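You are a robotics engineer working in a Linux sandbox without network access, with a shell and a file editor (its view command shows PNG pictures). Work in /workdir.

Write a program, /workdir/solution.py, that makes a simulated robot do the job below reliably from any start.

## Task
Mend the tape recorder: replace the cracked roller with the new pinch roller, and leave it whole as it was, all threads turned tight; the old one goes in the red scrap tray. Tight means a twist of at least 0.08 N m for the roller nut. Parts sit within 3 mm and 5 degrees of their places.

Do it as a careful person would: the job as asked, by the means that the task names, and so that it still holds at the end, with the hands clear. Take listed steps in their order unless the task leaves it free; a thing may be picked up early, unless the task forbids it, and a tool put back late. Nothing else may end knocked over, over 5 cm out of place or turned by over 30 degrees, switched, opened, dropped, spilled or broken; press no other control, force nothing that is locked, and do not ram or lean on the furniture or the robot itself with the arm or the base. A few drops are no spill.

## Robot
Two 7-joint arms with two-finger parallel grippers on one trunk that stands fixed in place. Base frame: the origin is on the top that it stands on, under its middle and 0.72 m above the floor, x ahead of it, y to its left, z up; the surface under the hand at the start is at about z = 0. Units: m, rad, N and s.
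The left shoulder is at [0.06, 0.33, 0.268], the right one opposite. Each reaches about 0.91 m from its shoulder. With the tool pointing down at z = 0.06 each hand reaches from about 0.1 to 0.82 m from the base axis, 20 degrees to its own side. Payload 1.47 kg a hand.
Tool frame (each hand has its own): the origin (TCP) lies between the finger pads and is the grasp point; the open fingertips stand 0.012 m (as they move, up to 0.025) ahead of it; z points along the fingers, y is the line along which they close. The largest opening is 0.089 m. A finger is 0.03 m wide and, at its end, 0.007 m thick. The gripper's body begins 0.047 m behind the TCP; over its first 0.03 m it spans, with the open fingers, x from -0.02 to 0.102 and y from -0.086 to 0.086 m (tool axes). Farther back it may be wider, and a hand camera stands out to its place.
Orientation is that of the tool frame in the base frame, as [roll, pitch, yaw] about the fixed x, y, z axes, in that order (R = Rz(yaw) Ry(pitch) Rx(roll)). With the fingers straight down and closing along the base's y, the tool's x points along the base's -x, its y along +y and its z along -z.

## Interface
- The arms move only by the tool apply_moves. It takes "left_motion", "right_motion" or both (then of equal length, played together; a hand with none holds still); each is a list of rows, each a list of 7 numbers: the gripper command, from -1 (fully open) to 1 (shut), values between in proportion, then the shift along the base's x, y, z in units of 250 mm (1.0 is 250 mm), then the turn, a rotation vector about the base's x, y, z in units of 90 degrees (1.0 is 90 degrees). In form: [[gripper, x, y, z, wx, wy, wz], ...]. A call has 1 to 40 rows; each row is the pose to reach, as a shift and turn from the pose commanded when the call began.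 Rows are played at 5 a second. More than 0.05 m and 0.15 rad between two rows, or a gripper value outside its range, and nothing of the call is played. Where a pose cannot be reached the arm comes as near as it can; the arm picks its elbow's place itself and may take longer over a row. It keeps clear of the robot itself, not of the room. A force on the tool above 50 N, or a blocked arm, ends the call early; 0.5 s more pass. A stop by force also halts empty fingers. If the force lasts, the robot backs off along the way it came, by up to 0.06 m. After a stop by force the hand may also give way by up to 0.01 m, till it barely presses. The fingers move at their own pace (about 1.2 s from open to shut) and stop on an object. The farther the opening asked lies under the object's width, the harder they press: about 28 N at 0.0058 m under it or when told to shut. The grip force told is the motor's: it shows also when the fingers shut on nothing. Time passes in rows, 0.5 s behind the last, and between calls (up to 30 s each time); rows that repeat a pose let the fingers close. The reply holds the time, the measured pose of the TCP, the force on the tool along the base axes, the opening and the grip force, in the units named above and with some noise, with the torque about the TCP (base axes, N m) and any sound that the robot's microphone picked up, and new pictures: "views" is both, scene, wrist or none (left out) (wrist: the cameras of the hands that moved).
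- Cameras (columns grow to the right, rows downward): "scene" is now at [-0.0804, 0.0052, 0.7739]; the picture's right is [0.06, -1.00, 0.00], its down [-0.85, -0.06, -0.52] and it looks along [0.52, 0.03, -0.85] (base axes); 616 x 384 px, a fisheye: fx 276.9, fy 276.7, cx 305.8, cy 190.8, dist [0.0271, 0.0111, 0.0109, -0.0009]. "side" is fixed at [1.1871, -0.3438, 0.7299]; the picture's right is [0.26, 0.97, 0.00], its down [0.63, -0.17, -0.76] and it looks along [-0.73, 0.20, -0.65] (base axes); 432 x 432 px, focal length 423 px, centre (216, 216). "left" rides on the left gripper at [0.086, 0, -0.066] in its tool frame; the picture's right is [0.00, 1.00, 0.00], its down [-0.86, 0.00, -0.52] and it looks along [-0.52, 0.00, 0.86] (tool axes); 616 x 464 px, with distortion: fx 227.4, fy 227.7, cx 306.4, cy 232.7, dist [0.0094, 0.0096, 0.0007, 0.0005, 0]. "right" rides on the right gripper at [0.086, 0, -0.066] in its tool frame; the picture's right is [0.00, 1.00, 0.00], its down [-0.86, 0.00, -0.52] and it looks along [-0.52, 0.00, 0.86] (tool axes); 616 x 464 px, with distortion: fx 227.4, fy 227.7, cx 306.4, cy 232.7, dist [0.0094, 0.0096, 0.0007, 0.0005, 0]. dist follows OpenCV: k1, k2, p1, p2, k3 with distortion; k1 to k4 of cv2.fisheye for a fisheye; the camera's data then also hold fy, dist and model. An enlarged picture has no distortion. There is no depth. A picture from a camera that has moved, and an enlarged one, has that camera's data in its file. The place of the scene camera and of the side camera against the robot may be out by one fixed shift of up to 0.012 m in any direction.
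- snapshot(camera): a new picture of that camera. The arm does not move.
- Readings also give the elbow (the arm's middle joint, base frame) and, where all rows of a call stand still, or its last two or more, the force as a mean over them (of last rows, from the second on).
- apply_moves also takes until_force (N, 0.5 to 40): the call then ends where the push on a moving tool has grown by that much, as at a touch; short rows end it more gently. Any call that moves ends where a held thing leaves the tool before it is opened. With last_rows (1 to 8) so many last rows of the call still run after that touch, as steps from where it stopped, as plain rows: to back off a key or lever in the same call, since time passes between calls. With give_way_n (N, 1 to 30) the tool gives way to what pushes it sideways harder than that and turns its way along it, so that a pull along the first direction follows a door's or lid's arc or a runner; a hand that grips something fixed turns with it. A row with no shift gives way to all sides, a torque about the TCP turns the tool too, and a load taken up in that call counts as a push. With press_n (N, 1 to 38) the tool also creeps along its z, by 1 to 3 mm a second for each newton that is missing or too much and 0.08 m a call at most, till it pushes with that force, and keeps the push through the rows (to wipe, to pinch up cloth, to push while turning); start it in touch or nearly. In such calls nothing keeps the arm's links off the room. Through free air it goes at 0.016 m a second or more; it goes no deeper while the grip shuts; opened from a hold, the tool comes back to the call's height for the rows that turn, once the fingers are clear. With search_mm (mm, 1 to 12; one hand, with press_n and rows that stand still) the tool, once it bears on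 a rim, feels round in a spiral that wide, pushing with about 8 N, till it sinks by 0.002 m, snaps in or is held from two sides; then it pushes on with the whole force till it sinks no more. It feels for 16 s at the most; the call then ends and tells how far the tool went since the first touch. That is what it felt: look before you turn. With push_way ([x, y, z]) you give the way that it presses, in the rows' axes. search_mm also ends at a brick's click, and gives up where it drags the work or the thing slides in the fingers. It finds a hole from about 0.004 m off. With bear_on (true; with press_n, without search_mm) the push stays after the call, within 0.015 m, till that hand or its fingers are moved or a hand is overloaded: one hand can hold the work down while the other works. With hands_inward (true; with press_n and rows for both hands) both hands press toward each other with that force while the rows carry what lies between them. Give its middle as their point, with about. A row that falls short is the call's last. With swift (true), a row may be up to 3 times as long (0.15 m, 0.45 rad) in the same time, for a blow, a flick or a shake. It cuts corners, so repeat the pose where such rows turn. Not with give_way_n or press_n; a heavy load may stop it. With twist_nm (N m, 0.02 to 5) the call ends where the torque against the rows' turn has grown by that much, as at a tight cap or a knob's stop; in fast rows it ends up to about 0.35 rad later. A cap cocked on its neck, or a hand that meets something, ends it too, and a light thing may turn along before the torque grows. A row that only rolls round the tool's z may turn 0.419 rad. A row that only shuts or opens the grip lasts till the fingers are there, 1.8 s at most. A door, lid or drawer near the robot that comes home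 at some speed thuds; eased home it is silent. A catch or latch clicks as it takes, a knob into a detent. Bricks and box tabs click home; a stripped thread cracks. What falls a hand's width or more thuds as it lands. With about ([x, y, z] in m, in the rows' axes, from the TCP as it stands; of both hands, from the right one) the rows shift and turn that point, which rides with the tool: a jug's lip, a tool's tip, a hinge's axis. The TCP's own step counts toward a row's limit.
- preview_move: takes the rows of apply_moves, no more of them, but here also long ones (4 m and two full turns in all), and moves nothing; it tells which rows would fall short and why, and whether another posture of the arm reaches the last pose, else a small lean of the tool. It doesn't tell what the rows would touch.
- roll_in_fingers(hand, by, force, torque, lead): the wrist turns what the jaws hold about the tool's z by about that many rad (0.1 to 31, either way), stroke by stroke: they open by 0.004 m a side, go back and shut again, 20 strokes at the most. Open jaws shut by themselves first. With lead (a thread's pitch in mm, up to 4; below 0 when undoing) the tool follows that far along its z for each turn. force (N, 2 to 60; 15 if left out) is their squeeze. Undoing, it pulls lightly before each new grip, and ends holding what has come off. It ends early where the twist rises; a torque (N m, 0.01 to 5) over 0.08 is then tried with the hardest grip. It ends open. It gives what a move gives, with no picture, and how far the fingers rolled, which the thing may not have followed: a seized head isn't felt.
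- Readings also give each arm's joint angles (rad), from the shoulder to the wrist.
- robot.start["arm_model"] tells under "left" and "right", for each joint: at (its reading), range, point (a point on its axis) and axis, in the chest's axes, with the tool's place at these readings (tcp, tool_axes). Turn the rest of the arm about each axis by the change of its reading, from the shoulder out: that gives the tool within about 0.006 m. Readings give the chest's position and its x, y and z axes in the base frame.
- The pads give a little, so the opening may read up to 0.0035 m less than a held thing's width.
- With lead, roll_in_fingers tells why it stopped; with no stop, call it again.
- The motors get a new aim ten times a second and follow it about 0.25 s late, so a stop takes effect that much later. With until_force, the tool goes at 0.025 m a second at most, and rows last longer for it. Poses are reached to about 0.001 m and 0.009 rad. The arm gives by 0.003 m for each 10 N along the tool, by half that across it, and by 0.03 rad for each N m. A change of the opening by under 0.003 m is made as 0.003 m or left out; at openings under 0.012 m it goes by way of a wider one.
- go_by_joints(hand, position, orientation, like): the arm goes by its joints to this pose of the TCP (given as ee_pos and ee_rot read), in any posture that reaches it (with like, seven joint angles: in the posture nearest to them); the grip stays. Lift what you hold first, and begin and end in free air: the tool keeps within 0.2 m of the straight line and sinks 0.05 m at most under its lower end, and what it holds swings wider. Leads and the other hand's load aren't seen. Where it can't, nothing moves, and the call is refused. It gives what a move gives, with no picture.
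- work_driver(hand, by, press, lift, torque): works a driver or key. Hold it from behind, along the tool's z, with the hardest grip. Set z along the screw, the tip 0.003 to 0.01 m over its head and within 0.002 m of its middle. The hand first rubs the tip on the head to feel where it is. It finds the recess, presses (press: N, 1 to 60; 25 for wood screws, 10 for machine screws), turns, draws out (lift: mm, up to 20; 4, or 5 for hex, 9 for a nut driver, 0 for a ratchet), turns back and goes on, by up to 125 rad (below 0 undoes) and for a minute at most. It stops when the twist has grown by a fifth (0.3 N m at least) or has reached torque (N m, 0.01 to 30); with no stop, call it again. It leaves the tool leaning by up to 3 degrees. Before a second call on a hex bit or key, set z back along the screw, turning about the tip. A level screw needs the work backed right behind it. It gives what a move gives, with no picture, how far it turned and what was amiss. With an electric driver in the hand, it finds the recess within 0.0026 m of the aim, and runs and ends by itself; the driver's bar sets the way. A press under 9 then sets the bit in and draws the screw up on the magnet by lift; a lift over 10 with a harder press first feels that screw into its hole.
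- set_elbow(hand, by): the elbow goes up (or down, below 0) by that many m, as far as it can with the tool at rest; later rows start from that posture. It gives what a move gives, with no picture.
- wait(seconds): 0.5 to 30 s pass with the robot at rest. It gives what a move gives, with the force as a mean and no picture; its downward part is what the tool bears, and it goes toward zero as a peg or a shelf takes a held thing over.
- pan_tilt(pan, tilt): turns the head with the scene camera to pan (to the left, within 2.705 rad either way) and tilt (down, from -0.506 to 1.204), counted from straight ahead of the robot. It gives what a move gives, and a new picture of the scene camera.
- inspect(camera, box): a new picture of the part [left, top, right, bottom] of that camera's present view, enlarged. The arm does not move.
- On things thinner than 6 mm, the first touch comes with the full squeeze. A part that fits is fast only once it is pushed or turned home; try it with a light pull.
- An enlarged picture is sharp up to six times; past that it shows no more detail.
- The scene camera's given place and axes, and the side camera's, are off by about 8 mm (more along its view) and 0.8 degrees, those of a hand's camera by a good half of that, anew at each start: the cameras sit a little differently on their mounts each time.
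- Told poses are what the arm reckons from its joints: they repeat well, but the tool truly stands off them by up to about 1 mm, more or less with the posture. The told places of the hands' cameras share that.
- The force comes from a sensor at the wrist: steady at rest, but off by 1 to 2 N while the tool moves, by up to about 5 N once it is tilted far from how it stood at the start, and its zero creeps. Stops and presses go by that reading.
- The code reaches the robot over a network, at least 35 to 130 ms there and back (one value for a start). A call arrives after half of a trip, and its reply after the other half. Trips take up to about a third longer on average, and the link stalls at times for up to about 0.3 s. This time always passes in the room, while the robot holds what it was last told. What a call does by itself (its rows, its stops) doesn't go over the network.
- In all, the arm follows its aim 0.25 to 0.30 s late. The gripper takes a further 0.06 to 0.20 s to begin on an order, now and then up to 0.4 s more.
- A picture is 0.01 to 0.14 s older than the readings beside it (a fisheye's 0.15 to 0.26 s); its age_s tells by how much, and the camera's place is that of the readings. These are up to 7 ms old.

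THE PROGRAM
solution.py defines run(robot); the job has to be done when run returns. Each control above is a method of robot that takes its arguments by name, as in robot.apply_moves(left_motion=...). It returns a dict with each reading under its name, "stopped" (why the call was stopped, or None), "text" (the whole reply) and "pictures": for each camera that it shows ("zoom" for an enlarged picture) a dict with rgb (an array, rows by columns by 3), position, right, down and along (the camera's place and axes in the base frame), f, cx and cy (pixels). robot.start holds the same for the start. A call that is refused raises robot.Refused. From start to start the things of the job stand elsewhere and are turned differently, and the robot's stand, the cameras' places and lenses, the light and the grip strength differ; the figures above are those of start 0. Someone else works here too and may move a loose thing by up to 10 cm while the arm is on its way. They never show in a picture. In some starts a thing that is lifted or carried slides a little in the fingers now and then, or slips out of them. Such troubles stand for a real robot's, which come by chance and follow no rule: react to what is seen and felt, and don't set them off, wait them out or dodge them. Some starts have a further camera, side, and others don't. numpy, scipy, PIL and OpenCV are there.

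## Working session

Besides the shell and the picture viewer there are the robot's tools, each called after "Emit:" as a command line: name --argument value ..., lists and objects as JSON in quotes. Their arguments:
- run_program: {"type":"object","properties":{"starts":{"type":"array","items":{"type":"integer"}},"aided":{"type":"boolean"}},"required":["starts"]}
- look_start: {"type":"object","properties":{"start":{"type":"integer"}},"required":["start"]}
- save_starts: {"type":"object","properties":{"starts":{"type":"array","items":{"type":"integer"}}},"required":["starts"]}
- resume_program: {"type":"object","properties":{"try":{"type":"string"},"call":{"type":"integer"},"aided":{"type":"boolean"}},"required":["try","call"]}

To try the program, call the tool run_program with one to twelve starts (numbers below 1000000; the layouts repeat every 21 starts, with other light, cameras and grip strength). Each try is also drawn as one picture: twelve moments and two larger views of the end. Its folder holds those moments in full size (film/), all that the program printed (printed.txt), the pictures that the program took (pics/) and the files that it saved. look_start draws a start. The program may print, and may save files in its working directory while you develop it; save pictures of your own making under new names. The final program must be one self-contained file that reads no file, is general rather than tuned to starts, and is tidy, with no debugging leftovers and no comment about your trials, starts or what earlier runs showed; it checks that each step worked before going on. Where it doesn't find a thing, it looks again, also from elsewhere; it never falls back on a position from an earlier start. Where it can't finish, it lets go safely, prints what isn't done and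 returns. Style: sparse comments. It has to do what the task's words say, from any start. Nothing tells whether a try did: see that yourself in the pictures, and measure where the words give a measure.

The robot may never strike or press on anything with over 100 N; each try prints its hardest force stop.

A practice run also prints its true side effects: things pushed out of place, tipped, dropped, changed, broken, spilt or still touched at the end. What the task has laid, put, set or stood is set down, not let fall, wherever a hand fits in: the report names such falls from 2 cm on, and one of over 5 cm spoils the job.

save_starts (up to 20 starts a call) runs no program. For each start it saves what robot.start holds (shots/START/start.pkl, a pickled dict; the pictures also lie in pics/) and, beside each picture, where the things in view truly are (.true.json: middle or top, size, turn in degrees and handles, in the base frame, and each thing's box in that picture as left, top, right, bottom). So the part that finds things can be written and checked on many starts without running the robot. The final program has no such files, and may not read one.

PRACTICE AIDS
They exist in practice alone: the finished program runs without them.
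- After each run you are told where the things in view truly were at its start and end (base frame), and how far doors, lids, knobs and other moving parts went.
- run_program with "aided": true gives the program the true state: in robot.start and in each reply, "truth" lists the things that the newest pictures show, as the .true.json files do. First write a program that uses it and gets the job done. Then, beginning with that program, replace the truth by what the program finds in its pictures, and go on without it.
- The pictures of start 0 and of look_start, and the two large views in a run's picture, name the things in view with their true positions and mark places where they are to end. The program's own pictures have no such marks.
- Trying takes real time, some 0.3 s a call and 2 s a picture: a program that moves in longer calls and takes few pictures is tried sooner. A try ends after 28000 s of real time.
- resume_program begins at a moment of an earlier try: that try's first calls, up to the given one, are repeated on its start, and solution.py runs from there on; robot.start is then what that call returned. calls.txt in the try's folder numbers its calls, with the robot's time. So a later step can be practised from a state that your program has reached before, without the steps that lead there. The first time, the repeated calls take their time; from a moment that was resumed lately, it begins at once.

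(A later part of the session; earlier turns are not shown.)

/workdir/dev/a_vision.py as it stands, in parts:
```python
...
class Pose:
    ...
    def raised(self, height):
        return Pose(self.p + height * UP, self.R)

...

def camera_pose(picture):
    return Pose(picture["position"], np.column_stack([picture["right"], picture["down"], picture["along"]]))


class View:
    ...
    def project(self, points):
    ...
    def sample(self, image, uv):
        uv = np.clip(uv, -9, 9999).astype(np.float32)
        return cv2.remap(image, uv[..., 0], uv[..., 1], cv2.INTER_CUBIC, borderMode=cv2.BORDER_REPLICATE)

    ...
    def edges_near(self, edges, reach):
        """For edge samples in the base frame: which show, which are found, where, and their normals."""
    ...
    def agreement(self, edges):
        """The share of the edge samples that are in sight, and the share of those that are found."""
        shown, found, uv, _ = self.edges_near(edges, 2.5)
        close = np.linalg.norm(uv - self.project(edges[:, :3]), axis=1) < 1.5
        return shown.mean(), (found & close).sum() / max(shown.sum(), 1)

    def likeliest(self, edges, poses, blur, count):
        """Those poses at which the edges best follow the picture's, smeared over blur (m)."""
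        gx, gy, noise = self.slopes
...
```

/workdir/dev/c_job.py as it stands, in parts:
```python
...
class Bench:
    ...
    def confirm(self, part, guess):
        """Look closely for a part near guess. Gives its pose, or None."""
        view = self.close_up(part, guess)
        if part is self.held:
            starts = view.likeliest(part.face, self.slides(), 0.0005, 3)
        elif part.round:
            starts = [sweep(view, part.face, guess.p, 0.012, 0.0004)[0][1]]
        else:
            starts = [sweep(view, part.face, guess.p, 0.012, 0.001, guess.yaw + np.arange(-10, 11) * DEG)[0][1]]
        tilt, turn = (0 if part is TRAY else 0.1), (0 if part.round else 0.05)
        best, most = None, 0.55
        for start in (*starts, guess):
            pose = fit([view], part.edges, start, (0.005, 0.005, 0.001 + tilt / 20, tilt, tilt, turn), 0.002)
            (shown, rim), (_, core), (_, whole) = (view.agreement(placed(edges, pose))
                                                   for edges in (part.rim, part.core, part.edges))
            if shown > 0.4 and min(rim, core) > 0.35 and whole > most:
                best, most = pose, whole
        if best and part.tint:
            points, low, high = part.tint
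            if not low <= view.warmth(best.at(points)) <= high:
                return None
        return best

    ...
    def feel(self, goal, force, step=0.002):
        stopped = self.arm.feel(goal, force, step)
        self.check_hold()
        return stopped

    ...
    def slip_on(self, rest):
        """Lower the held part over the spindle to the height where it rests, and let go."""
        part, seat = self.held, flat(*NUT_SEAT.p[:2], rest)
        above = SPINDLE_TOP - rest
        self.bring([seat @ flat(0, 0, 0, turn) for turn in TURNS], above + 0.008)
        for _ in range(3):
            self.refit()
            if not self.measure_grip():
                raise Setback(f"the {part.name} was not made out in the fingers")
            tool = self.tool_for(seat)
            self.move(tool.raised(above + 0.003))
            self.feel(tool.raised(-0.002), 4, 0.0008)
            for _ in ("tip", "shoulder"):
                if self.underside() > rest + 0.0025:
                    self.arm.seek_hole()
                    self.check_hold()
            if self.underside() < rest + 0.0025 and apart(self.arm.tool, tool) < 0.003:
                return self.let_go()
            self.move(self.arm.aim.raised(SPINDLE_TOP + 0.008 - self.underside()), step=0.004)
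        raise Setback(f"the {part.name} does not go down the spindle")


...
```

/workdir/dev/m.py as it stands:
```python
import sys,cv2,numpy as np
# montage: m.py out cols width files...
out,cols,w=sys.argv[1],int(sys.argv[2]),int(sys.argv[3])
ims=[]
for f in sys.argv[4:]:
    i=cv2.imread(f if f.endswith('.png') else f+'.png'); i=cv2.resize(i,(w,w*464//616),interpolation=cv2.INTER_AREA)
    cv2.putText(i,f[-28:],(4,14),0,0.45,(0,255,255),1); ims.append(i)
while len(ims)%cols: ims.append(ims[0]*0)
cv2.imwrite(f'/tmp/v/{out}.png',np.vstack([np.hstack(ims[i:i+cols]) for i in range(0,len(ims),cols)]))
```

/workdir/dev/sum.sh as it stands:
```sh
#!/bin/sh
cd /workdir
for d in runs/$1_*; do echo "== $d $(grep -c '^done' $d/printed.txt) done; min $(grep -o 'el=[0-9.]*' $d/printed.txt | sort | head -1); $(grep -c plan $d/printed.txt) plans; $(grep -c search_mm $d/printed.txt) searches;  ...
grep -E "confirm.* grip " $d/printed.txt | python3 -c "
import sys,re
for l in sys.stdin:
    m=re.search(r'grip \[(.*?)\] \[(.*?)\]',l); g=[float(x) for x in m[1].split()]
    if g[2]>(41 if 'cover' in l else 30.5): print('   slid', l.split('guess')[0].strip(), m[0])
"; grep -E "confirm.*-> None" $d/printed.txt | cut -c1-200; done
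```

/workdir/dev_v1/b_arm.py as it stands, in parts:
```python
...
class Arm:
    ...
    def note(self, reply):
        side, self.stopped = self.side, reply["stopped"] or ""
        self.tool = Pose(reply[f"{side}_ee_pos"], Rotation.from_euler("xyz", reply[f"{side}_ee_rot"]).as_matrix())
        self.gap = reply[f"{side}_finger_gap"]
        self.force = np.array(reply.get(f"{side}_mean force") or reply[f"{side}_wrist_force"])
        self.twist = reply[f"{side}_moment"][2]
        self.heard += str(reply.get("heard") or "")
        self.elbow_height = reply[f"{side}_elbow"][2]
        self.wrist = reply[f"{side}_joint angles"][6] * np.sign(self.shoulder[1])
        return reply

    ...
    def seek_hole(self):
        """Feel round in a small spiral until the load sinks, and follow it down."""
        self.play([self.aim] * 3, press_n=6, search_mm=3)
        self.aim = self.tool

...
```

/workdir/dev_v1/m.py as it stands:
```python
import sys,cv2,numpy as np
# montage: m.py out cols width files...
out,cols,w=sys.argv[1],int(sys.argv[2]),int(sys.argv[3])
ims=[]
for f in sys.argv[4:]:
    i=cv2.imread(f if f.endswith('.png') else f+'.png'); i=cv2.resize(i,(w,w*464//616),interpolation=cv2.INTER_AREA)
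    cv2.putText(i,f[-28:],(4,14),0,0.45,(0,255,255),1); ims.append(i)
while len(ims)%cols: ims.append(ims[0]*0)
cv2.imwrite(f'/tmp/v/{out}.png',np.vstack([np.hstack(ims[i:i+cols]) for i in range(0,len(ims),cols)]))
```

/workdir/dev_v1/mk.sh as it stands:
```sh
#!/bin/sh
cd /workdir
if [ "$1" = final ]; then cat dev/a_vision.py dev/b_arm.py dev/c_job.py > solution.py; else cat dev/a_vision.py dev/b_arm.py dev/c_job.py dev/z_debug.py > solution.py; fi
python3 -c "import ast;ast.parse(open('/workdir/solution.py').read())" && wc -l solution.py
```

```bash
cd /workdir; for d in runs/022_* runs/023_*; do grep -B1 search_mm $d/printed.txt | grep -v "^--" | sed -E "s/\{'press_n.*3\}/SEARCH/; s/Mz=.*el=[0-9.]*//; s/the (left|right) tool went since the first touch//; s/stopped in row 3 \((left|right) hand\)//" | cut -c1-210; done | head -90
```

```text
   #99 t=322.6 appl 38 {'until_force': 4} p=[ 35.5 -61.7 134.5] F=[-0.2, -0.6, 0.7]  
   #100 t=328.1 appl 3 SEARCH p=[ 36.1 -60.7 117. ] F=[0.6, -0.6, 1.0]  [': [-0.0009, -0.0005, -0.0174]', ': it sank and bears again, or is held from two sides; the commanded pose is now the measured one']
   #118 t=348.0 appl 16 {'until_force': 4} p=[ 35.9 -61.  140.4] F=[-0.5, -0.9, -0.2]  
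   #119 t=354.8 appl 3 SEARCH p=[ 36.3 -60.4 134.6] F=[-0.1, -0.5, 0.6]  [': [-0.0003, -0.0002, -0.0001]', ': it sank and bears again, or is held from two sides; the commanded pose is now the measured one']
   #100 t=341.2 appl 38 {'until_force': 4} p=[ 35.9 -62.4 134.9] F=[0.5, 0.2, 1.3]  
   #101 t=346.1 appl 3 SEARCH p=[ 36.3 -61.3 117.3] F=[0.9, 0.4, 1.1]  [': [-0.001, -0.0006, -0.0174]', ': it sank and bears again, or is held from two sides; the commanded pose is now the measured one']
   #119 t=368.2 appl 15 {'until_force': 4} p=[ 35.7 -61.1 140. ] F=[0.1, -0.1, 0.0]  
   #120 t=375.0 appl 3 SEARCH p=[ 36.3 -60.4 134.4] F=[0.5, 0.2, 1.3]  [': [-0.0004, -0.0002, -0.0001]', ': it sank and bears again, or is held from two sides; the commanded pose is now the measured one']
   #130 t=391.3 appl 16 {'until_force': 4} p=[ 37.5 -61.7 146.6] F=[-0.4, 0.1, 0.4]  
   #131 t=393.9 appl 3 SEARCH p=[ 37.4 -61.  140.1] F=[0.4, 0.4, 0.3]  [': [-0.0007, -0.0007, -0.0061]', ': it sank and bears again, or is held from two sides; the commanded pose is now the measured one']
   #100 t=347.6 appl 38 {'until_force': 4} p=[ 34.9 -60.6 136.4] F=[0.5, 0.4, 0.4]  
   #101 t=355.2 appl 3 SEARCH p=[ 34.5 -60.7 119.1] F=[0.5, 0.5, 0.8]  [': [0.0002, 0.0001, -0.0174]', ': it sank and bears again, or is held from two sides; the commanded pose is now the measured one']
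   #119 t=377.5 appl 15 {'until_force': 4} p=[ 35.7 -62.3 140. ] F=[0.0, 0.7, -0.5]  
   #120 t=385.5 appl 3 SEARCH p=[ 36.  -62.8 134. ] F=[0.1, 0.6, -0.2]  [': [-0.0002, 0.0, -0.0004]', ': it sank and bears again, or is held from two sides; the commanded pose is now the measured one']
   #117 t=359.9 appl 15 {'until_force': 4} p=[ 35.2 -61.2 139.9] F=[-0.2, -0.1, -0.5]  
   #118 t=367.1 appl 3 SEARCH p=[ 35.7 -60.4 133.9] F=[-0.3, -0.4, 0.1]  [': [-0.0004, -0.0004, -0.0001]', ': it sank and bears again, or is held from two sides; the commanded pose is now the measured one']
   #99 t=335.0 appl 38 {'until_force': 4} p=[ 35.9 -60.4 134.7] F=[0.3, -0.4, 0.7]  
   #100 t=340.8 appl 3 SEARCH p=[ 35.9 -59.6 117.2] F=[0.1, 0.4, 0.8]  [': [-0.0005, -0.0009, -0.0175]', ': it sank and bears again, or is held from two sides; the commanded pose is now the measured one']
   #118 t=361.7 appl 16 {'until_force': 4} p=[ 35.4 -61.8 140.3] F=[-0.4, -0.8, 0.2]  
   #119 t=364.4 appl 3 SEARCH p=[ 35.3 -60.9 134.4] F=[0.2, -0.4, 0.8]  [': [-0.0006, -0.0009, -0.006]', ': it sank and bears again, or is held from two sides; the commanded pose is now the measured one']
   #104 t=342.0 appl 38 {'until_force': 4} p=[ 35.3 -61.6 134.7] F=[-0.2, 0.2, 0.7]  
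   #105 t=349.7 appl 3 SEARCH p=[ 35.8 -61.4 117.3] F=[-0.3, 0.4, 0.7]  [': [-0.0007, 0.0002, -0.0174]', ': it sank and bears again, or is held from two sides; the commanded pose is now the measured one']
   #123 t=371.6 appl 16 {'until_force': 4} p=[ 35.7 -62.1 140.1] F=[-0.3, 0.7, 0.0]  
   #124 t=384.6 appl 3 SEARCH p=[ 35.1 -62.8 133.9] F=[-0.8, 0.4, 0.4]  [': [0.0004, 0.0006, -0.0005]', ': it sank and bears again, or is held from two sides; the commanded pose is now the measured one']
   #100 t=330.2 appl 38 {'until_force': 4} p=[ 35.1 -60.1 136.3] F=[0.0, 0.1, 0.0]  
   #101 t=337.6 appl 3 SEARCH p=[ 34.9 -60.3 118.7] F=[-0.4, 0.4, 0.4]  [': [0.0001, 0.0002, -0.0174]', ': it sank and bears again, or is held from two sides; the commanded pose is now the measured one']
   #119 t=357.8 appl 16 {'until_force': 4} p=[ 35.8 -62.1 140.8] F=[-0.4, 0.4, 0.1]  
   #120 t=360.6 appl 3 SEARCH p=[ 36.1 -63.2 134.2] F=[0.4, 0.1, 0.2]  [': [-0.0007, 0.001, -0.0062]', ': it sank and bears again, or is held from two sides; the commanded pose is now the measured one']
   #119 t=360.9 appl 16 {'until_force': 4} p=[ 36.3 -62.1 140.4] F=[-0.2, 0.2, -0.2]  
   #120 t=371.5 appl 3 SEARCH p=[ 36.8 -62.6 134.7] F=[-0.2, -0.1, 0.8]  [': [-0.0005, 0.0002, -0.0002]', ': it sank and bears again, or is held from two sides; the commanded pose is now the measured one']
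   #100 t=339.9 appl 38 {'until_force': 4} p=[ 35.7 -62.  141.1] F=[-0.1, 0.2, 0.8]  
   #101 t=348.2 appl 3 SEARCH p=[ 36.1 -62.8 117.4] F=[0.2, -0.5, 1.3]  [': [-0.0008, 0.0009, -0.0173]', ': it sank and bears again, or is held from two sides; the commanded pose is now the measured one']
   #119 t=370.2 appl 16 {'until_force': 4} p=[ 35.6 -62.5 139.8] F=[0.1, 0.6, 0.1]  
   #120 t=377.4 appl 3 SEARCH p=[ 36.2 -63.1 134.2] F=[0.1, 0.9, 0.5]  [': [-0.0001, -0.0001, -0.0002]', ': it sank and bears again, or is held from two sides; the commanded pose is now the measured one']
   #99 t=329.4 appl 38 {'until_force': 4} p=[ 35.1 -60.2 141.9] F=[0.1, 0.4, -0.3]  
   #100 t=337.5 appl 3 SEARCH p=[ 35.7 -60.6 118.5] F=[-0.5, 1.0, 1.3]  [': [-0.0003, 0.0005, -0.0175]', ': it sank and bears again, or is held from two sides; the commanded pose is now the measured one']
   #118 t=357.9 appl 15 {'until_force': 4} p=[ 36.  -62.6 141.1] F=[0.2, 0.9, -0.4]  
   #119 t=368.4 appl 3 SEARCH p=[ 36.2 -62.6 134.5] F=[-0.3, 1.0, 0.6]  [': [-0.0001, 0.0001, -0.0006]', ': it sank and bears again, or is held from two sides; the commanded pose is now the measured one']
   #100 t=346.1 appl 38 {'until_force': 4} p=[ 35.8 -61.7 140.3] F=[0.3, 0.4, -0.1]  
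   #101 t=354.8 appl 3 SEARCH p=[ 36.4 -62.  117.2] F=[0.4, 0.9, 0.7]  [': [-0.0006, 0.0004, -0.0174]', ': it sank and bears again, or is held from two sides; the commanded pose is now the measured one']
   #119 t=377.6 appl 16 {'until_force': 4} p=[ 36.5 -62.2 140. ] F=[0.0, 0.9, -0.6]  
   #120 t=394.0 appl 3 SEARCH p=[ 40.2 -64.  133.8] F=[0.6, -0.3, 0.3]  [': [-0.0036, 0.0017, -0.0005]', ': it sank and bears again, or is held from two sides; the commanded pose is now the measured one']
   #100 t=338.9 appl 38 {'until_force': 4} p=[ 35.4 -59.7 136.4] F=[0.1, 0.2, 0.8]  
   #101 t=346.9 appl 3 SEARCH p=[ 35.1 -60.  118.8] F=[-0.1, 0.5, 0.9]  [': [0.0003, 0.0003, -0.0174]', ': it sank and bears again, or is held from two sides; the commanded pose is now the measured one']
   #109 t=350.5 appl 38 {'until_force': 4} p=[ 36.  -64.  141.9] F=[0.3, 0.3, 0.6]  
   #110 t=353.1 appl 3 SEARCH p=[ 36.7 -65.1 135.6] F=[0.5, -0.5, 0.8]  [': [-0.0005, 0.0014, -0.0062]', ': it sank and bears again, or is held from two sides; the commanded pose is now the measured one']
   #111 t=359.2 appl 3 SEARCH p=[ 36.  -65.1 118.1] F=[0.1, -1.3, 1.0]  [': [0.0007, -0.0001, -0.0174]', ': it sank and bears again, or is held from two sides; the commanded pose is now the measured one']
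   #129 t=381.0 appl 15 {'until_force': 4} p=[ 35.6 -62.6 140.3] F=[0.0, 0.7, 0.3]  
   #130 t=383.5 appl 3 SEARCH p=[ 35.9 -62.9 134.1] F=[0.4, 0.1, 0.8]  [': [-0.0004, 0.0005, -0.006]', ': it sank and bears again, or is held from two sides; the commanded pose is now the measured one']
   #100 t=332.1 appl 38 {'until_force': 4} p=[ 36.3 -63.3 141. ] F=[0.0, 0.2, 0.3]  
   #101 t=339.0 appl 3 SEARCH p=[ 37.3 -63.1 117.5] F=[0.2, -0.3, 0.8]  [': [-0.0008, 0.0004, -0.0174]', ': it sank and bears again, or is held from two sides; the commanded pose is now the measured one']
   #120 t=361.0 appl 15 {'until_force': 4} p=[ 37.3 -61.3 140.1] F=[0.0, -0.2, 0.1]  
   #121 t=368.0 appl 3 SEARCH p=[ 37.1 -60.7 134.4] F=[0.5, -0.1, 0.5]  [': [-0.0002, -0.0002, -0.0001]', ': it sank and bears again, or is held from two sides; the commanded pose is now the measured one']
   #100 t=342.1 appl 38 {'until_force': 4} p=[ 35.1 -60.8 136.1] F=[-0.1, -0.3, -0.1]  
   #101 t=349.5 appl 3 SEARCH p=[ 34.9 -60.8 118.6] F=[0.0, 0.3, 0.6]  [': [0.0, 0.0002, -0.0174]', ': it sank and bears again, or is held from two sides; the commanded pose is now the measured one']
   #119 t=371.3 appl 15 {'until_force': 4} p=[ 35.5 -62.4 140.2] F=[-0.5, 0.3, -0.2]  
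   #120 t=374.2 appl 3 SEARCH p=[ 36.  -63.1 134.1] F=[-0.1, 0.0, 0.2]  [': [-0.0007, 0.0008, -0.0061]', ': it sank and bears again, or is held from two sides; the commanded pose is now the measured one']
   #118 t=366.7 appl 15 {'until_force': 4} p=[ 36.  -62.7 139.4] F=[-0.3, 0.7, -0.4]  
   #119 t=373.1 appl 3 SEARCH p=[ 35.9 -63.1 133.7] F=[0.4, 0.2, -0.1]  [': [0.0002, 0.0, -0.0002]', ': it sank and bears again, or is held from two sides; the commanded pose is now the measured one']
```

```bash
cd /workdir; P=runs/023_start20/pics; python3 dev/m.py a 2 616 $P/045_left $P/049_left runs/023_start10/pics/030_left $P/030_left
```

```text
(no output)
```

View /tmp/v/a.png

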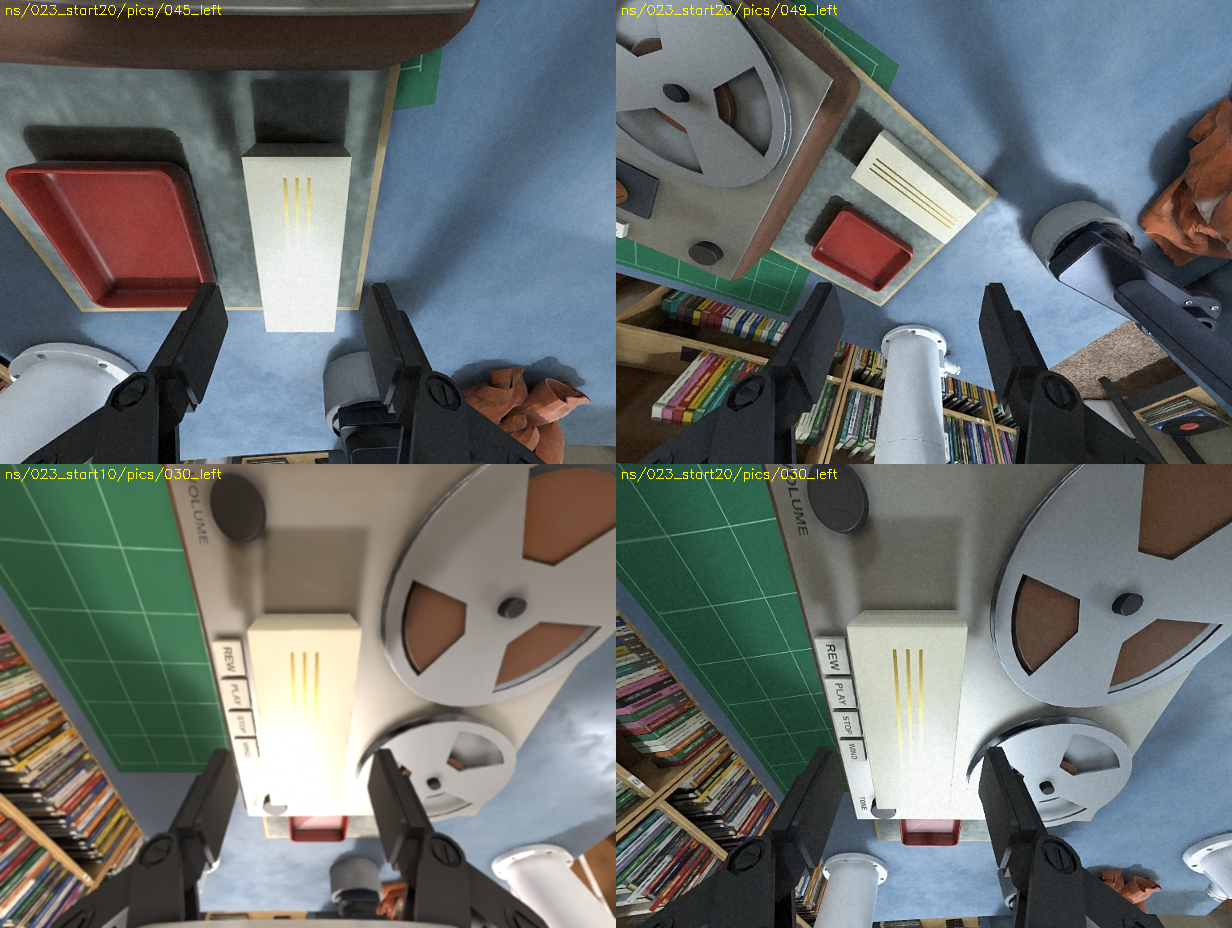

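```bash
cd /workdir; python3 - <<'E'
import cv2,numpy as np
for f,pts in [('runs/023_start20/pics/045_left.png',[(297,200),(297,230),(297,250),(297,290),(297,310)]),('runs/023_start10/pics/030_left.png',[(305,220),(305,260),(305,300),(262,320),(345,320)])]:
    im=cv2.imread(f)
    for x,y in pts: print(f[-25:],x,y,im[y,x-6:x+7:3,::-1].tolist())
E
ls shots | head -50 | tr '\n' ' '
```

```text
start20/pics/045_left.png 297 200 [[203, 209, 200], [214, 217, 198], [228, 215, 131], [218, 220, 198], [211, 216, 205]]
start20/pics/045_left.png 297 230 [[229, 234, 227], [228, 234, 226], [237, 239, 220], [228, 230, 221], [230, 237, 230]]
start20/pics/045_left.png 297 250 [[237, 241, 233], [242, 244, 242], [240, 241, 239], [240, 242, 239], [233, 235, 231]]
start20/pics/045_left.png 297 290 [[237, 239, 238], [237, 238, 236], [237, 240, 237], [239, 240, 240], [238, 239, 236]]
start20/pics/045_left.png 297 310 [[240, 240, 241], [238, 239, 239], [237, 242, 241], [239, 241, 239], [238, 242, 240]]
start10/pics/030_left.png 305 220 [[255, 253, 221], [255, 251, 197], [251, 237, 147], [255, 252, 214], [255, 252, 219]]
start10/pics/030_left.png 305 260 [[255, 255, 248], [255, 255, 247], [255, 255, 249], [254, 255, 242], [255, 255, 237]]
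start10/pics/030_left.png 305 300 [[255, 255, 255], [255, 255, 255], [255, 255, 255], [255, 255, 255], [255, 254, 254]]
start10/pics/030_left.png 262 320 [[255, 255, 255], [255, 255, 255], [254, 255, 255], [254, 254, 255], [254, 254, 254]]
start10/pics/030_left.png 345 320 [[255, 255, 238], [253, 254, 240], [255, 255, 255], [255, 255, 255], [254, 254, 254]]
0 1 10 11 12 13 14 15 16 17 18 19 2 20 21 22 23 3 4 42 5 6 7 8 9 
```

```bash
cd /workdir; python3 - <<'E'
s=open('dev/a_vision.py').read()
old='''        """The share of the edge samples that are in sight, and the share of those that are found."""
        shown, found, uv, _ = self.edges_near(edges, 2.5)
        close = np.linalg.norm(uv - self.project(edges[:, :3]), axis=1) < 1.5
        return shown.mean(), (found & close).sum() / max(shown.sum(), 1)
'''
new='''        """The share of the edge samples that are in sight, and the share of those that are found."""
        shown, found, uv, _ = self.edges_near(edges, 2.5)
        expected = self.project(edges[:, :3])
        found &= np.linalg.norm(uv - expected, axis=1) < 1.5
        shown &= found | (self.sample(self.rgb, expected[None])[0].min(1) < GLARE)
        return shown.mean(), found.sum() / max(shown.sum(), 1)
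'''
assert old in s
s=s.replace(old,new)
s=s.replace('''def camera_pose(picture):''','''GLARE = 220


def camera_pose(picture):''')
open('dev/a_vision.py','w').write(s)
s=open('dev/b_arm.py').read()
s=s.replace('''        self.elbow_height = reply[f"{side}_elbow"][2]\n''','')
s=s.replace("search_mm=3","search_mm=2")
open('dev/b_arm.py','w').write(s)
s=open('dev/c_job.py').read()
old="            self.feel(tool.raised(-0.002), 4, 0.0008)\n"
assert old in s
s=s.replace(old,"            self.feel(tool.raised(-0.002), 9, 0.0008)\n")
s=s.replace("if shown > 0.4 and min(rim, core) > 0.35 and whole > most:","if shown > 0.4 and min(rim, core) > 0.3 and whole > most:")
open('dev/c_job.py','w').write(s)
E
dev/mk.sh
```

```text
1185 solution.py
```

Emit:
run_program --starts '[100,101,102,103,104,105,106,107,108,109,110,111]' --aided true

```text
start 100: the program ran to its end; ended at 578 s after 163 calls; force stops 0; side effects: none; picture: runs/024_start100/film.png
truly, at the start (base frame, m): tape recorder middle [0.442, 0.135, 0.061], turned -178.0 degrees; pinch roller middle [0.654, 0.204, 0.014], turned -178.0 degrees; head cover middle [0.44, 0.193, 0.101], turned -178.0 degrees; red scrap tray inside top [0.196, 0.165, 0.012], turned -178.0 degrees; repair board middle [0.442, 0.135, 0.004], turned -178.0 degrees; recorder leaflet middle [0.699, -0.23, 0.107], turned -155.0 degrees; red scrap tray middle [0.196, 0.165, 0.019], turned -178.0 degrees
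truly, at the end (base frame, m): tape recorder middle [0.442, 0.135, 0.061], turned -178.0 degrees; pinch roller middle [0.404, 0.195, 0.095], turned 118.0 degrees; roller nut middle [0.404, 0.195, 0.108], turned 18.0 degrees; head cover middle [0.44, 0.193, 0.101], turned -177.0 degrees; cracked roller middle [0.197, 0.162, 0.018], turned 170.0 degrees; red scrap tray inside top [0.196, 0.165, 0.012], turned -178.0 degrees

start 101: the program ran to its end; ended at 574 s after 162 calls; force stops 0; side effects: none; picture: runs/024_start101/film.png
truly, at the start (base frame, m): tape recorder middle [0.492, 0.084, 0.061], turned 165.0 degrees; pinch roller middle [0.715, 0.085, 0.014], turned 165.0 degrees; head cover middle [0.507, 0.14, 0.101], turned 165.0 degrees; red scrap tray inside top [0.266, 0.187, 0.012], turned 165.0 degrees; red scrap tray middle [0.266, 0.187, 0.019], turned 165.0 degrees; repair board middle [0.492, 0.084, 0.004], turned 165.0 degrees
truly, at the end (base frame, m): tape recorder middle [0.492, 0.084, 0.061], turned 165.0 degrees; pinch roller middle [0.474, 0.154, 0.095], turned -113.0 degrees; roller nut middle [0.474, 0.153, 0.108], turned -178.0 degrees; head cover middle [0.507, 0.14, 0.101], turned 165.0 degrees; cracked roller middle [0.269, 0.187, 0.018], turned 149.0 degrees; red scrap tray inside top [0.266, 0.187, 0.012], turned 165.0 degrees; red scrap tray middle [0.266, 0.187, 0.019], turned 165.0 degrees

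start 102: the program ran to its end; ended at 662 s after 220 calls; force stops 0; side effects: none; picture: runs/024_start102/film.png
truly, at the start (base frame, m): tape recorder middle [0.408, -0.149, 0.061], turned 140.0 degrees; pinch roller middle [0.611, -0.242, 0.014], turned 140.0 degrees; head cover middle [0.446, -0.104, 0.101], turned 140.0 degrees; red scrap tray inside top [0.248, 0.041, 0.012], turned 140.0 degrees; recorder leaflet middle [0.295, -0.461, 0.107], turned 119.0 degrees; repair board middle [0.408, -0.149, 0.004], turned 140.0 degrees; red scrap tray middle [0.248, 0.041, 0.019], turned 140.0 degrees
truly, at the end (base frame, m): tape recorder middle [0.409, -0.148, 0.061], turned 140.0 degrees; pinch roller middle [0.421, -0.078, 0.095], turned -120.0 degrees; roller nut middle [0.421, -0.078, 0.108], turned 69.0 degrees; head cover middle [0.446, -0.104, 0.101], turned 140.0 degrees; cracked roller middle [0.248, 0.043, 0.018], turned 159.0 degrees; red scrap tray inside top [0.248, 0.041, 0.012], turned 140.0 degrees; recorder leaflet middle [0.295, -0.461, 0.107], turned 119.0 degrees

start 103: the program ran to its end; ended at 586 s after 165 calls; force stops 0; side effects: none; picture: runs/024_start103/film.png
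truly, at the start (base frame, m): tape recorder middle [0.485, 0.128, 0.061], turned 175.0 degrees; pinch roller middle [0.704, 0.171, 0.014], turned 175.0 degrees; head cover middle [0.489, 0.186, 0.101], turned 175.0 degrees; red scrap tray inside top [0.244, 0.187, 0.012], turned 175.0 degrees; red scrap tray middle [0.244, 0.187, 0.019], turned 175.0 degrees; repair board middle [0.485, 0.128, 0.004], turned 175.0 degrees
truly, at the end (base frame, m): tape recorder middle [0.485, 0.128, 0.061], turned 175.0 degrees; pinch roller middle [0.454, 0.193, 0.095], turned 103.0 degrees; roller nut middle [0.454, 0.193, 0.108], turned -5.0 degrees; head cover middle [0.49, 0.186, 0.101], turned 176.0 degrees; cracked roller middle [0.246, 0.187, 0.018], turned 159.0 degrees; red scrap tray inside top [0.244, 0.187, 0.012], turned 175.0 degrees; red scrap tray middle [0.244, 0.187, 0.019], turned 175.0 degrees

start 104: the program ran to its end; ended at 579 s after 164 calls; force stops 0; side effects: none; picture: runs/024_start104/film.png
truly, at the start (base frame, m): tape recorder middle [0.471, 0.081, 0.061], turned 171.0 degrees; pinch roller middle [0.693, 0.107, 0.014], turned 171.0 degrees; head cover middle [0.48, 0.138, 0.101], turned 171.0 degrees; red scrap tray inside top [0.235, 0.157, 0.012], turned 171.0 degrees; repair board middle [0.471, 0.081, 0.004], turned 171.0 degrees; red scrap tray middle [0.235, 0.157, 0.019], turned 171.0 degrees
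truly, at the end (base frame, m): tape recorder middle [0.471, 0.08, 0.061], turned 171.0 degrees; pinch roller middle [0.445, 0.148, 0.095], turned 102.0 degrees; roller nut middle [0.445, 0.147, 0.108], turned -12.0 degrees; head cover middle [0.48, 0.138, 0.101], turned 171.0 degrees; cracked roller middle [0.237, 0.154, 0.018], turned 163.0 degrees; red scrap tray inside top [0.235, 0.157, 0.012], turned 171.0 degrees

start 105: the program ran to its end; ended at 572 s after 168 calls; force stops 0; side effects: none; picture: runs/024_start105/film.png
truly, at the start (base frame, m): tape recorder middle [0.513, -0.146, 0.061], turned 140.0 degrees; pinch roller middle [0.716, -0.238, 0.014], turned 140.0 degrees; head cover middle [0.55, -0.102, 0.101], turned 140.0 degrees; red scrap tray inside top [0.35, 0.042, 0.012], turned 140.0 degrees; repair board middle [0.513, -0.146, 0.004], turned 140.0 degrees; red scrap tray middle [0.35, 0.042, 0.019], turned 140.0 degrees; recorder leaflet middle [0.391, -0.496, 0.107], turned 134.0 degrees
truly, at the end (base frame, m): tape recorder middle [0.513, -0.146, 0.061], turned 140.0 degrees; pinch roller middle [0.524, -0.076, 0.095], turned -160.0 degrees; roller nut middle [0.525, -0.076, 0.108], turned 26.0 degrees; head cover middle [0.55, -0.102, 0.101], turned 140.0 degrees; cracked roller middle [0.354, 0.045, 0.018], turned 160.0 degrees; red scrap tray inside top [0.35, 0.042, 0.012], turned 140.0 degrees; recorder leaflet middle [0.391, -0.496, 0.107], turned 134.0 degrees

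start 106: the program ran to its end; ended at 579 s after 164 calls; force stops 0; side effects: none; picture: runs/024_start106/film.png
truly, at the start (base frame, m): tape recorder middle [0.466, 0.133, 0.061], turned 174.0 degrees; pinch roller middle [0.686, 0.172, 0.014], turned 174.0 degrees; head cover middle [0.472, 0.191, 0.101], turned 174.0 degrees; red scrap tray inside top [0.226, 0.197, 0.012], turned 174.0 degrees; recorder leaflet middle [0.579, -0.248, 0.107], turned 163.0 degrees; repair board middle [0.466, 0.133, 0.004], turned 174.0 degrees; red scrap tray middle [0.226, 0.197, 0.019], turned 174.0 degrees
truly, at the end (base frame, m): tape recorder middle [0.466, 0.133, 0.061], turned 174.0 degrees; pinch roller middle [0.436, 0.198, 0.095], turned 109.0 degrees; roller nut middle [0.437, 0.198, 0.108], turned -123.0 degrees; head cover middle [0.472, 0.191, 0.101], turned 175.0 degrees; cracked roller middle [0.229, 0.196, 0.018], turned 168.0 degrees; red scrap tray inside top [0.226, 0.197, 0.012], turned 174.0 degrees; recorder leaflet middle [0.579, -0.248, 0.107], turned 163.0 degrees; red scrap tray middle [0.226, 0.197, 0.019], turned 174.0 degrees

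start 107: the program ran to its end; ended at 588 s after 165 calls; force stops 0; side effects: none; picture: runs/024_start107/film.png
truly, at the start (base frame, m): tape recorder middle [0.514, 0.065, 0.061], turned -176.0 degrees; pinch roller middle [0.725, 0.139, 0.014], turned -176.0 degrees; head cover middle [0.511, 0.123, 0.101], turned -176.0 degrees; red scrap tray inside top [0.267, 0.088, 0.012], turned -176.0 degrees; red scrap tray middle [0.267, 0.088, 0.019], turned -176.0 degrees; repair board middle [0.514, 0.065, 0.004], turned -176.0 degrees
truly, at the end (base frame, m): tape recorder middle [0.515, 0.065, 0.061], turned -176.0 degrees; pinch roller middle [0.475, 0.124, 0.095], turned 120.0 degrees; roller nut middle [0.475, 0.124, 0.108], turned 16.0 degrees; head cover middle [0.511, 0.123, 0.101], turned -176.0 degrees; cracked roller middle [0.269, 0.086, 0.018], turned 173.0 degrees; red scrap tray inside top [0.268, 0.088, 0.012], turned -176.0 degrees

start 108: the program ran to its end; ended at 587 s after 166 calls; force stops 0; side effects: none; picture: runs/024_start108/film.png
truly, at the start (base frame, m): tape recorder middle [0.476, 0.01, 0.061], turned 168.0 degrees; pinch roller middle [0.699, 0.024, 0.014], turned 168.0 degrees; head cover middle [0.488, 0.067, 0.101], turned 168.0 degrees; red scrap tray inside top [0.245, 0.1, 0.012], turned 168.0 degrees; repair board middle [0.476, 0.01, 0.004], turned 168.0 degrees; red scrap tray middle [0.245, 0.1, 0.019], turned 168.0 degrees
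truly, at the end (base frame, m): tape recorder middle [0.476, 0.01, 0.061], turned 168.0 degrees; pinch roller middle [0.454, 0.078, 0.095], turned 104.0 degrees; roller nut middle [0.454, 0.078, 0.108], turned 45.0 degrees; head cover middle [0.488, 0.067, 0.101], turned 168.0 degrees; cracked roller middle [0.247, 0.1, 0.018], turned 156.0 degrees; red scrap tray inside top [0.245, 0.1, 0.012], turned 168.0 degrees

start 109: the program ran to its end; ended at 591 s after 174 calls; force stops 0; side effects: none; picture: runs/024_start109/film.png
truly, at the start (base frame, m): tape recorder middle [0.517, 0.001, 0.061], turned -174.0 degrees; pinch roller middle [0.725, 0.082, 0.014], turned -174.0 degrees; head cover middle [0.511, 0.059, 0.101], turned -174.0 degrees; red scrap tray inside top [0.269, 0.017, 0.012], turned -174.0 degrees; red scrap tray middle [0.269, 0.017, 0.019], turned -174.0 degrees; repair board middle [0.517, 0.001, 0.004], turned -174.0 degrees; recorder leaflet middle [0.653, -0.301, 0.107], turned -178.0 degrees
truly, at the end (base frame, m): tape recorder middle [0.517, 0.001, 0.061], turned -174.0 degrees; pinch roller middle [0.475, 0.059, 0.095], turned 131.0 degrees; roller nut middle [0.475, 0.059, 0.108], turned 31.0 degrees; head cover middle [0.511, 0.059, 0.101], turned -174.0 degrees; cracked roller middle [0.271, 0.017, 0.018], turned 177.0 degrees; red scrap tray inside top [0.269, 0.017, 0.012], turned -174.0 degrees

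start 110: the program ran to its end; ended at 640 s after 189 calls; force stops 0; side effects: none; picture: runs/024_start110/film.png
truly, at the start (base frame, m): tape recorder middle [0.432, -0.169, 0.061], turned 151.0 degrees; pinch roller middle [0.649, -0.223, 0.014], turned 151.0 degrees; head cover middle [0.46, -0.119, 0.101], turned 151.0 degrees; red scrap tray inside top [0.238, -0.014, 0.012], turned 151.0 degrees; repair board middle [0.432, -0.169, 0.004], turned 151.0 degrees; red scrap tray middle [0.238, -0.014, 0.019], turned 151.0 degrees; recorder leaflet middle [0.27, -0.559, 0.107], turned 142.0 degrees
truly, at the end (base frame, m): tape recorder middle [0.432, -0.169, 0.061], turned 151.0 degrees; pinch roller middle [0.431, -0.097, 0.095], turned -156.0 degrees; roller nut middle [0.431, -0.097, 0.108], turned 130.0 degrees; head cover middle [0.461, -0.118, 0.101], turned 151.0 degrees; cracked roller middle [0.241, -0.012, 0.018], turned 166.0 degrees; red scrap tray inside top [0.238, -0.014, 0.012], turned 151.0 degrees; recorder leaflet middle [0.27, -0.559, 0.107], turned 142.0 degrees

start 111: the program ran to its end; ended at 586 s after 163 calls; force stops 0; side effects: none; picture: runs/024_start111/film.png
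truly, at the start (base frame, m): tape recorder middle [0.451, 0.066, 0.061], turned 169.0 degrees; pinch roller middle [0.674, 0.084, 0.014], turned 169.0 degrees; head cover middle [0.463, 0.123, 0.101], turned 169.0 degrees; red scrap tray inside top [0.219, 0.153, 0.012], turned 169.0 degrees; repair board middle [0.451, 0.067, 0.004], turned 169.0 degrees; red scrap tray middle [0.219, 0.153, 0.019], turned 169.0 degrees; recorder leaflet middle [0.668, -0.236, 0.107], turned -175.0 degrees
truly, at the end (base frame, m): tape recorder middle [0.451, 0.066, 0.061], turned 169.0 degrees; pinch roller middle [0.428, 0.134, 0.095], turned 105.0 degrees; roller nut middle [0.428, 0.134, 0.108], turned -9.0 degrees; head cover middle [0.463, 0.123, 0.101], turned 169.0 degrees; cracked roller middle [0.221, 0.153, 0.018], turned 154.0 degrees; red scrap tray inside top [0.219, 0.153, 0.012], turned 169.0 degrees
```

```bash
cd /workdir; dev/sum.sh 024
```

```text
== runs/024_start100 7 done; min el=0.46; 12 plans; 0 searches; real 912
== runs/024_start101 7 done; min el=0.39; 12 plans; 0 searches; real 941
== runs/024_start102 7 done; min el=0.49; 16 plans; 1 searches; real 1048
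109:   #93 t=335.4 appl 11  p=[-125.   -60.8  163.9] F=[-0.1, -0.1, -0.3] Mz=0.0 gap=0.0 j7=0.288 el=0.55 ['heard: thud', 'stopped in row 6 (right hand): the held thing left the tool; the commanded pose is now the measur
112:setback: the new roller slipped out of the fingers
156:setback: the roller nut slipped out of the fingers
  #98 confirm new roller guess [-124.9  -60.8  136. ] -> None ['0.78', 25, 1, 9, '1.00', 6, 9, 6]  ['T[-205.4  -61.3   14.3] 0']
  #134 confirm roller nut guess [ 35.8 -61.6 135. ] -> None ['1.00', 31, 10, 23, '1.00', 21, 21, 20]  ['T[  2.5 -69.5  92.3] 180']
== runs/024_start103 7 done; min el=0.41; 12 plans; 3 searches; real 1024
== runs/024_start104 7 done; min el=0.40; 12 plans; 1 searches; real 949
== runs/024_start105 7 done; min el=0.41; 12 plans; 1 searches; real 973
== runs/024_start106 7 done; min el=0.43; 12 plans; 1 searches; real 945
== runs/024_start107 7 done; min el=0.41; 12 plans; 1 searches; real 967
== runs/024_start108 7 done; min el=0.39; 12 plans; 1 searches; real 1020
== runs/024_start109 7 done; min el=0.39; 13 plans; 2 searches; real 987
  #144 confirm head cover guess [245.2  74.5   7.4] -> None ['1.00', 56, 22, 42, '1.00', 39, 33, 34]  ['T[231.3  47.   25.7] 0']
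== runs/024_start110 7 done; min el=0.45; 15 plans; 1 searches; real 1054
173:setback: the cover does not go over the heads
   slid #155 confirm head cover grip [-1.   0.6 43.2] [-0.3 -0.4  0. ]
== runs/024_start111 7 done; min el=0.41; 12 plans; 1 searches; real 958
   slid #55 confirm roller nut grip [-0.5  0.2 31. ] [ 0.  -0.6  0. ]
```

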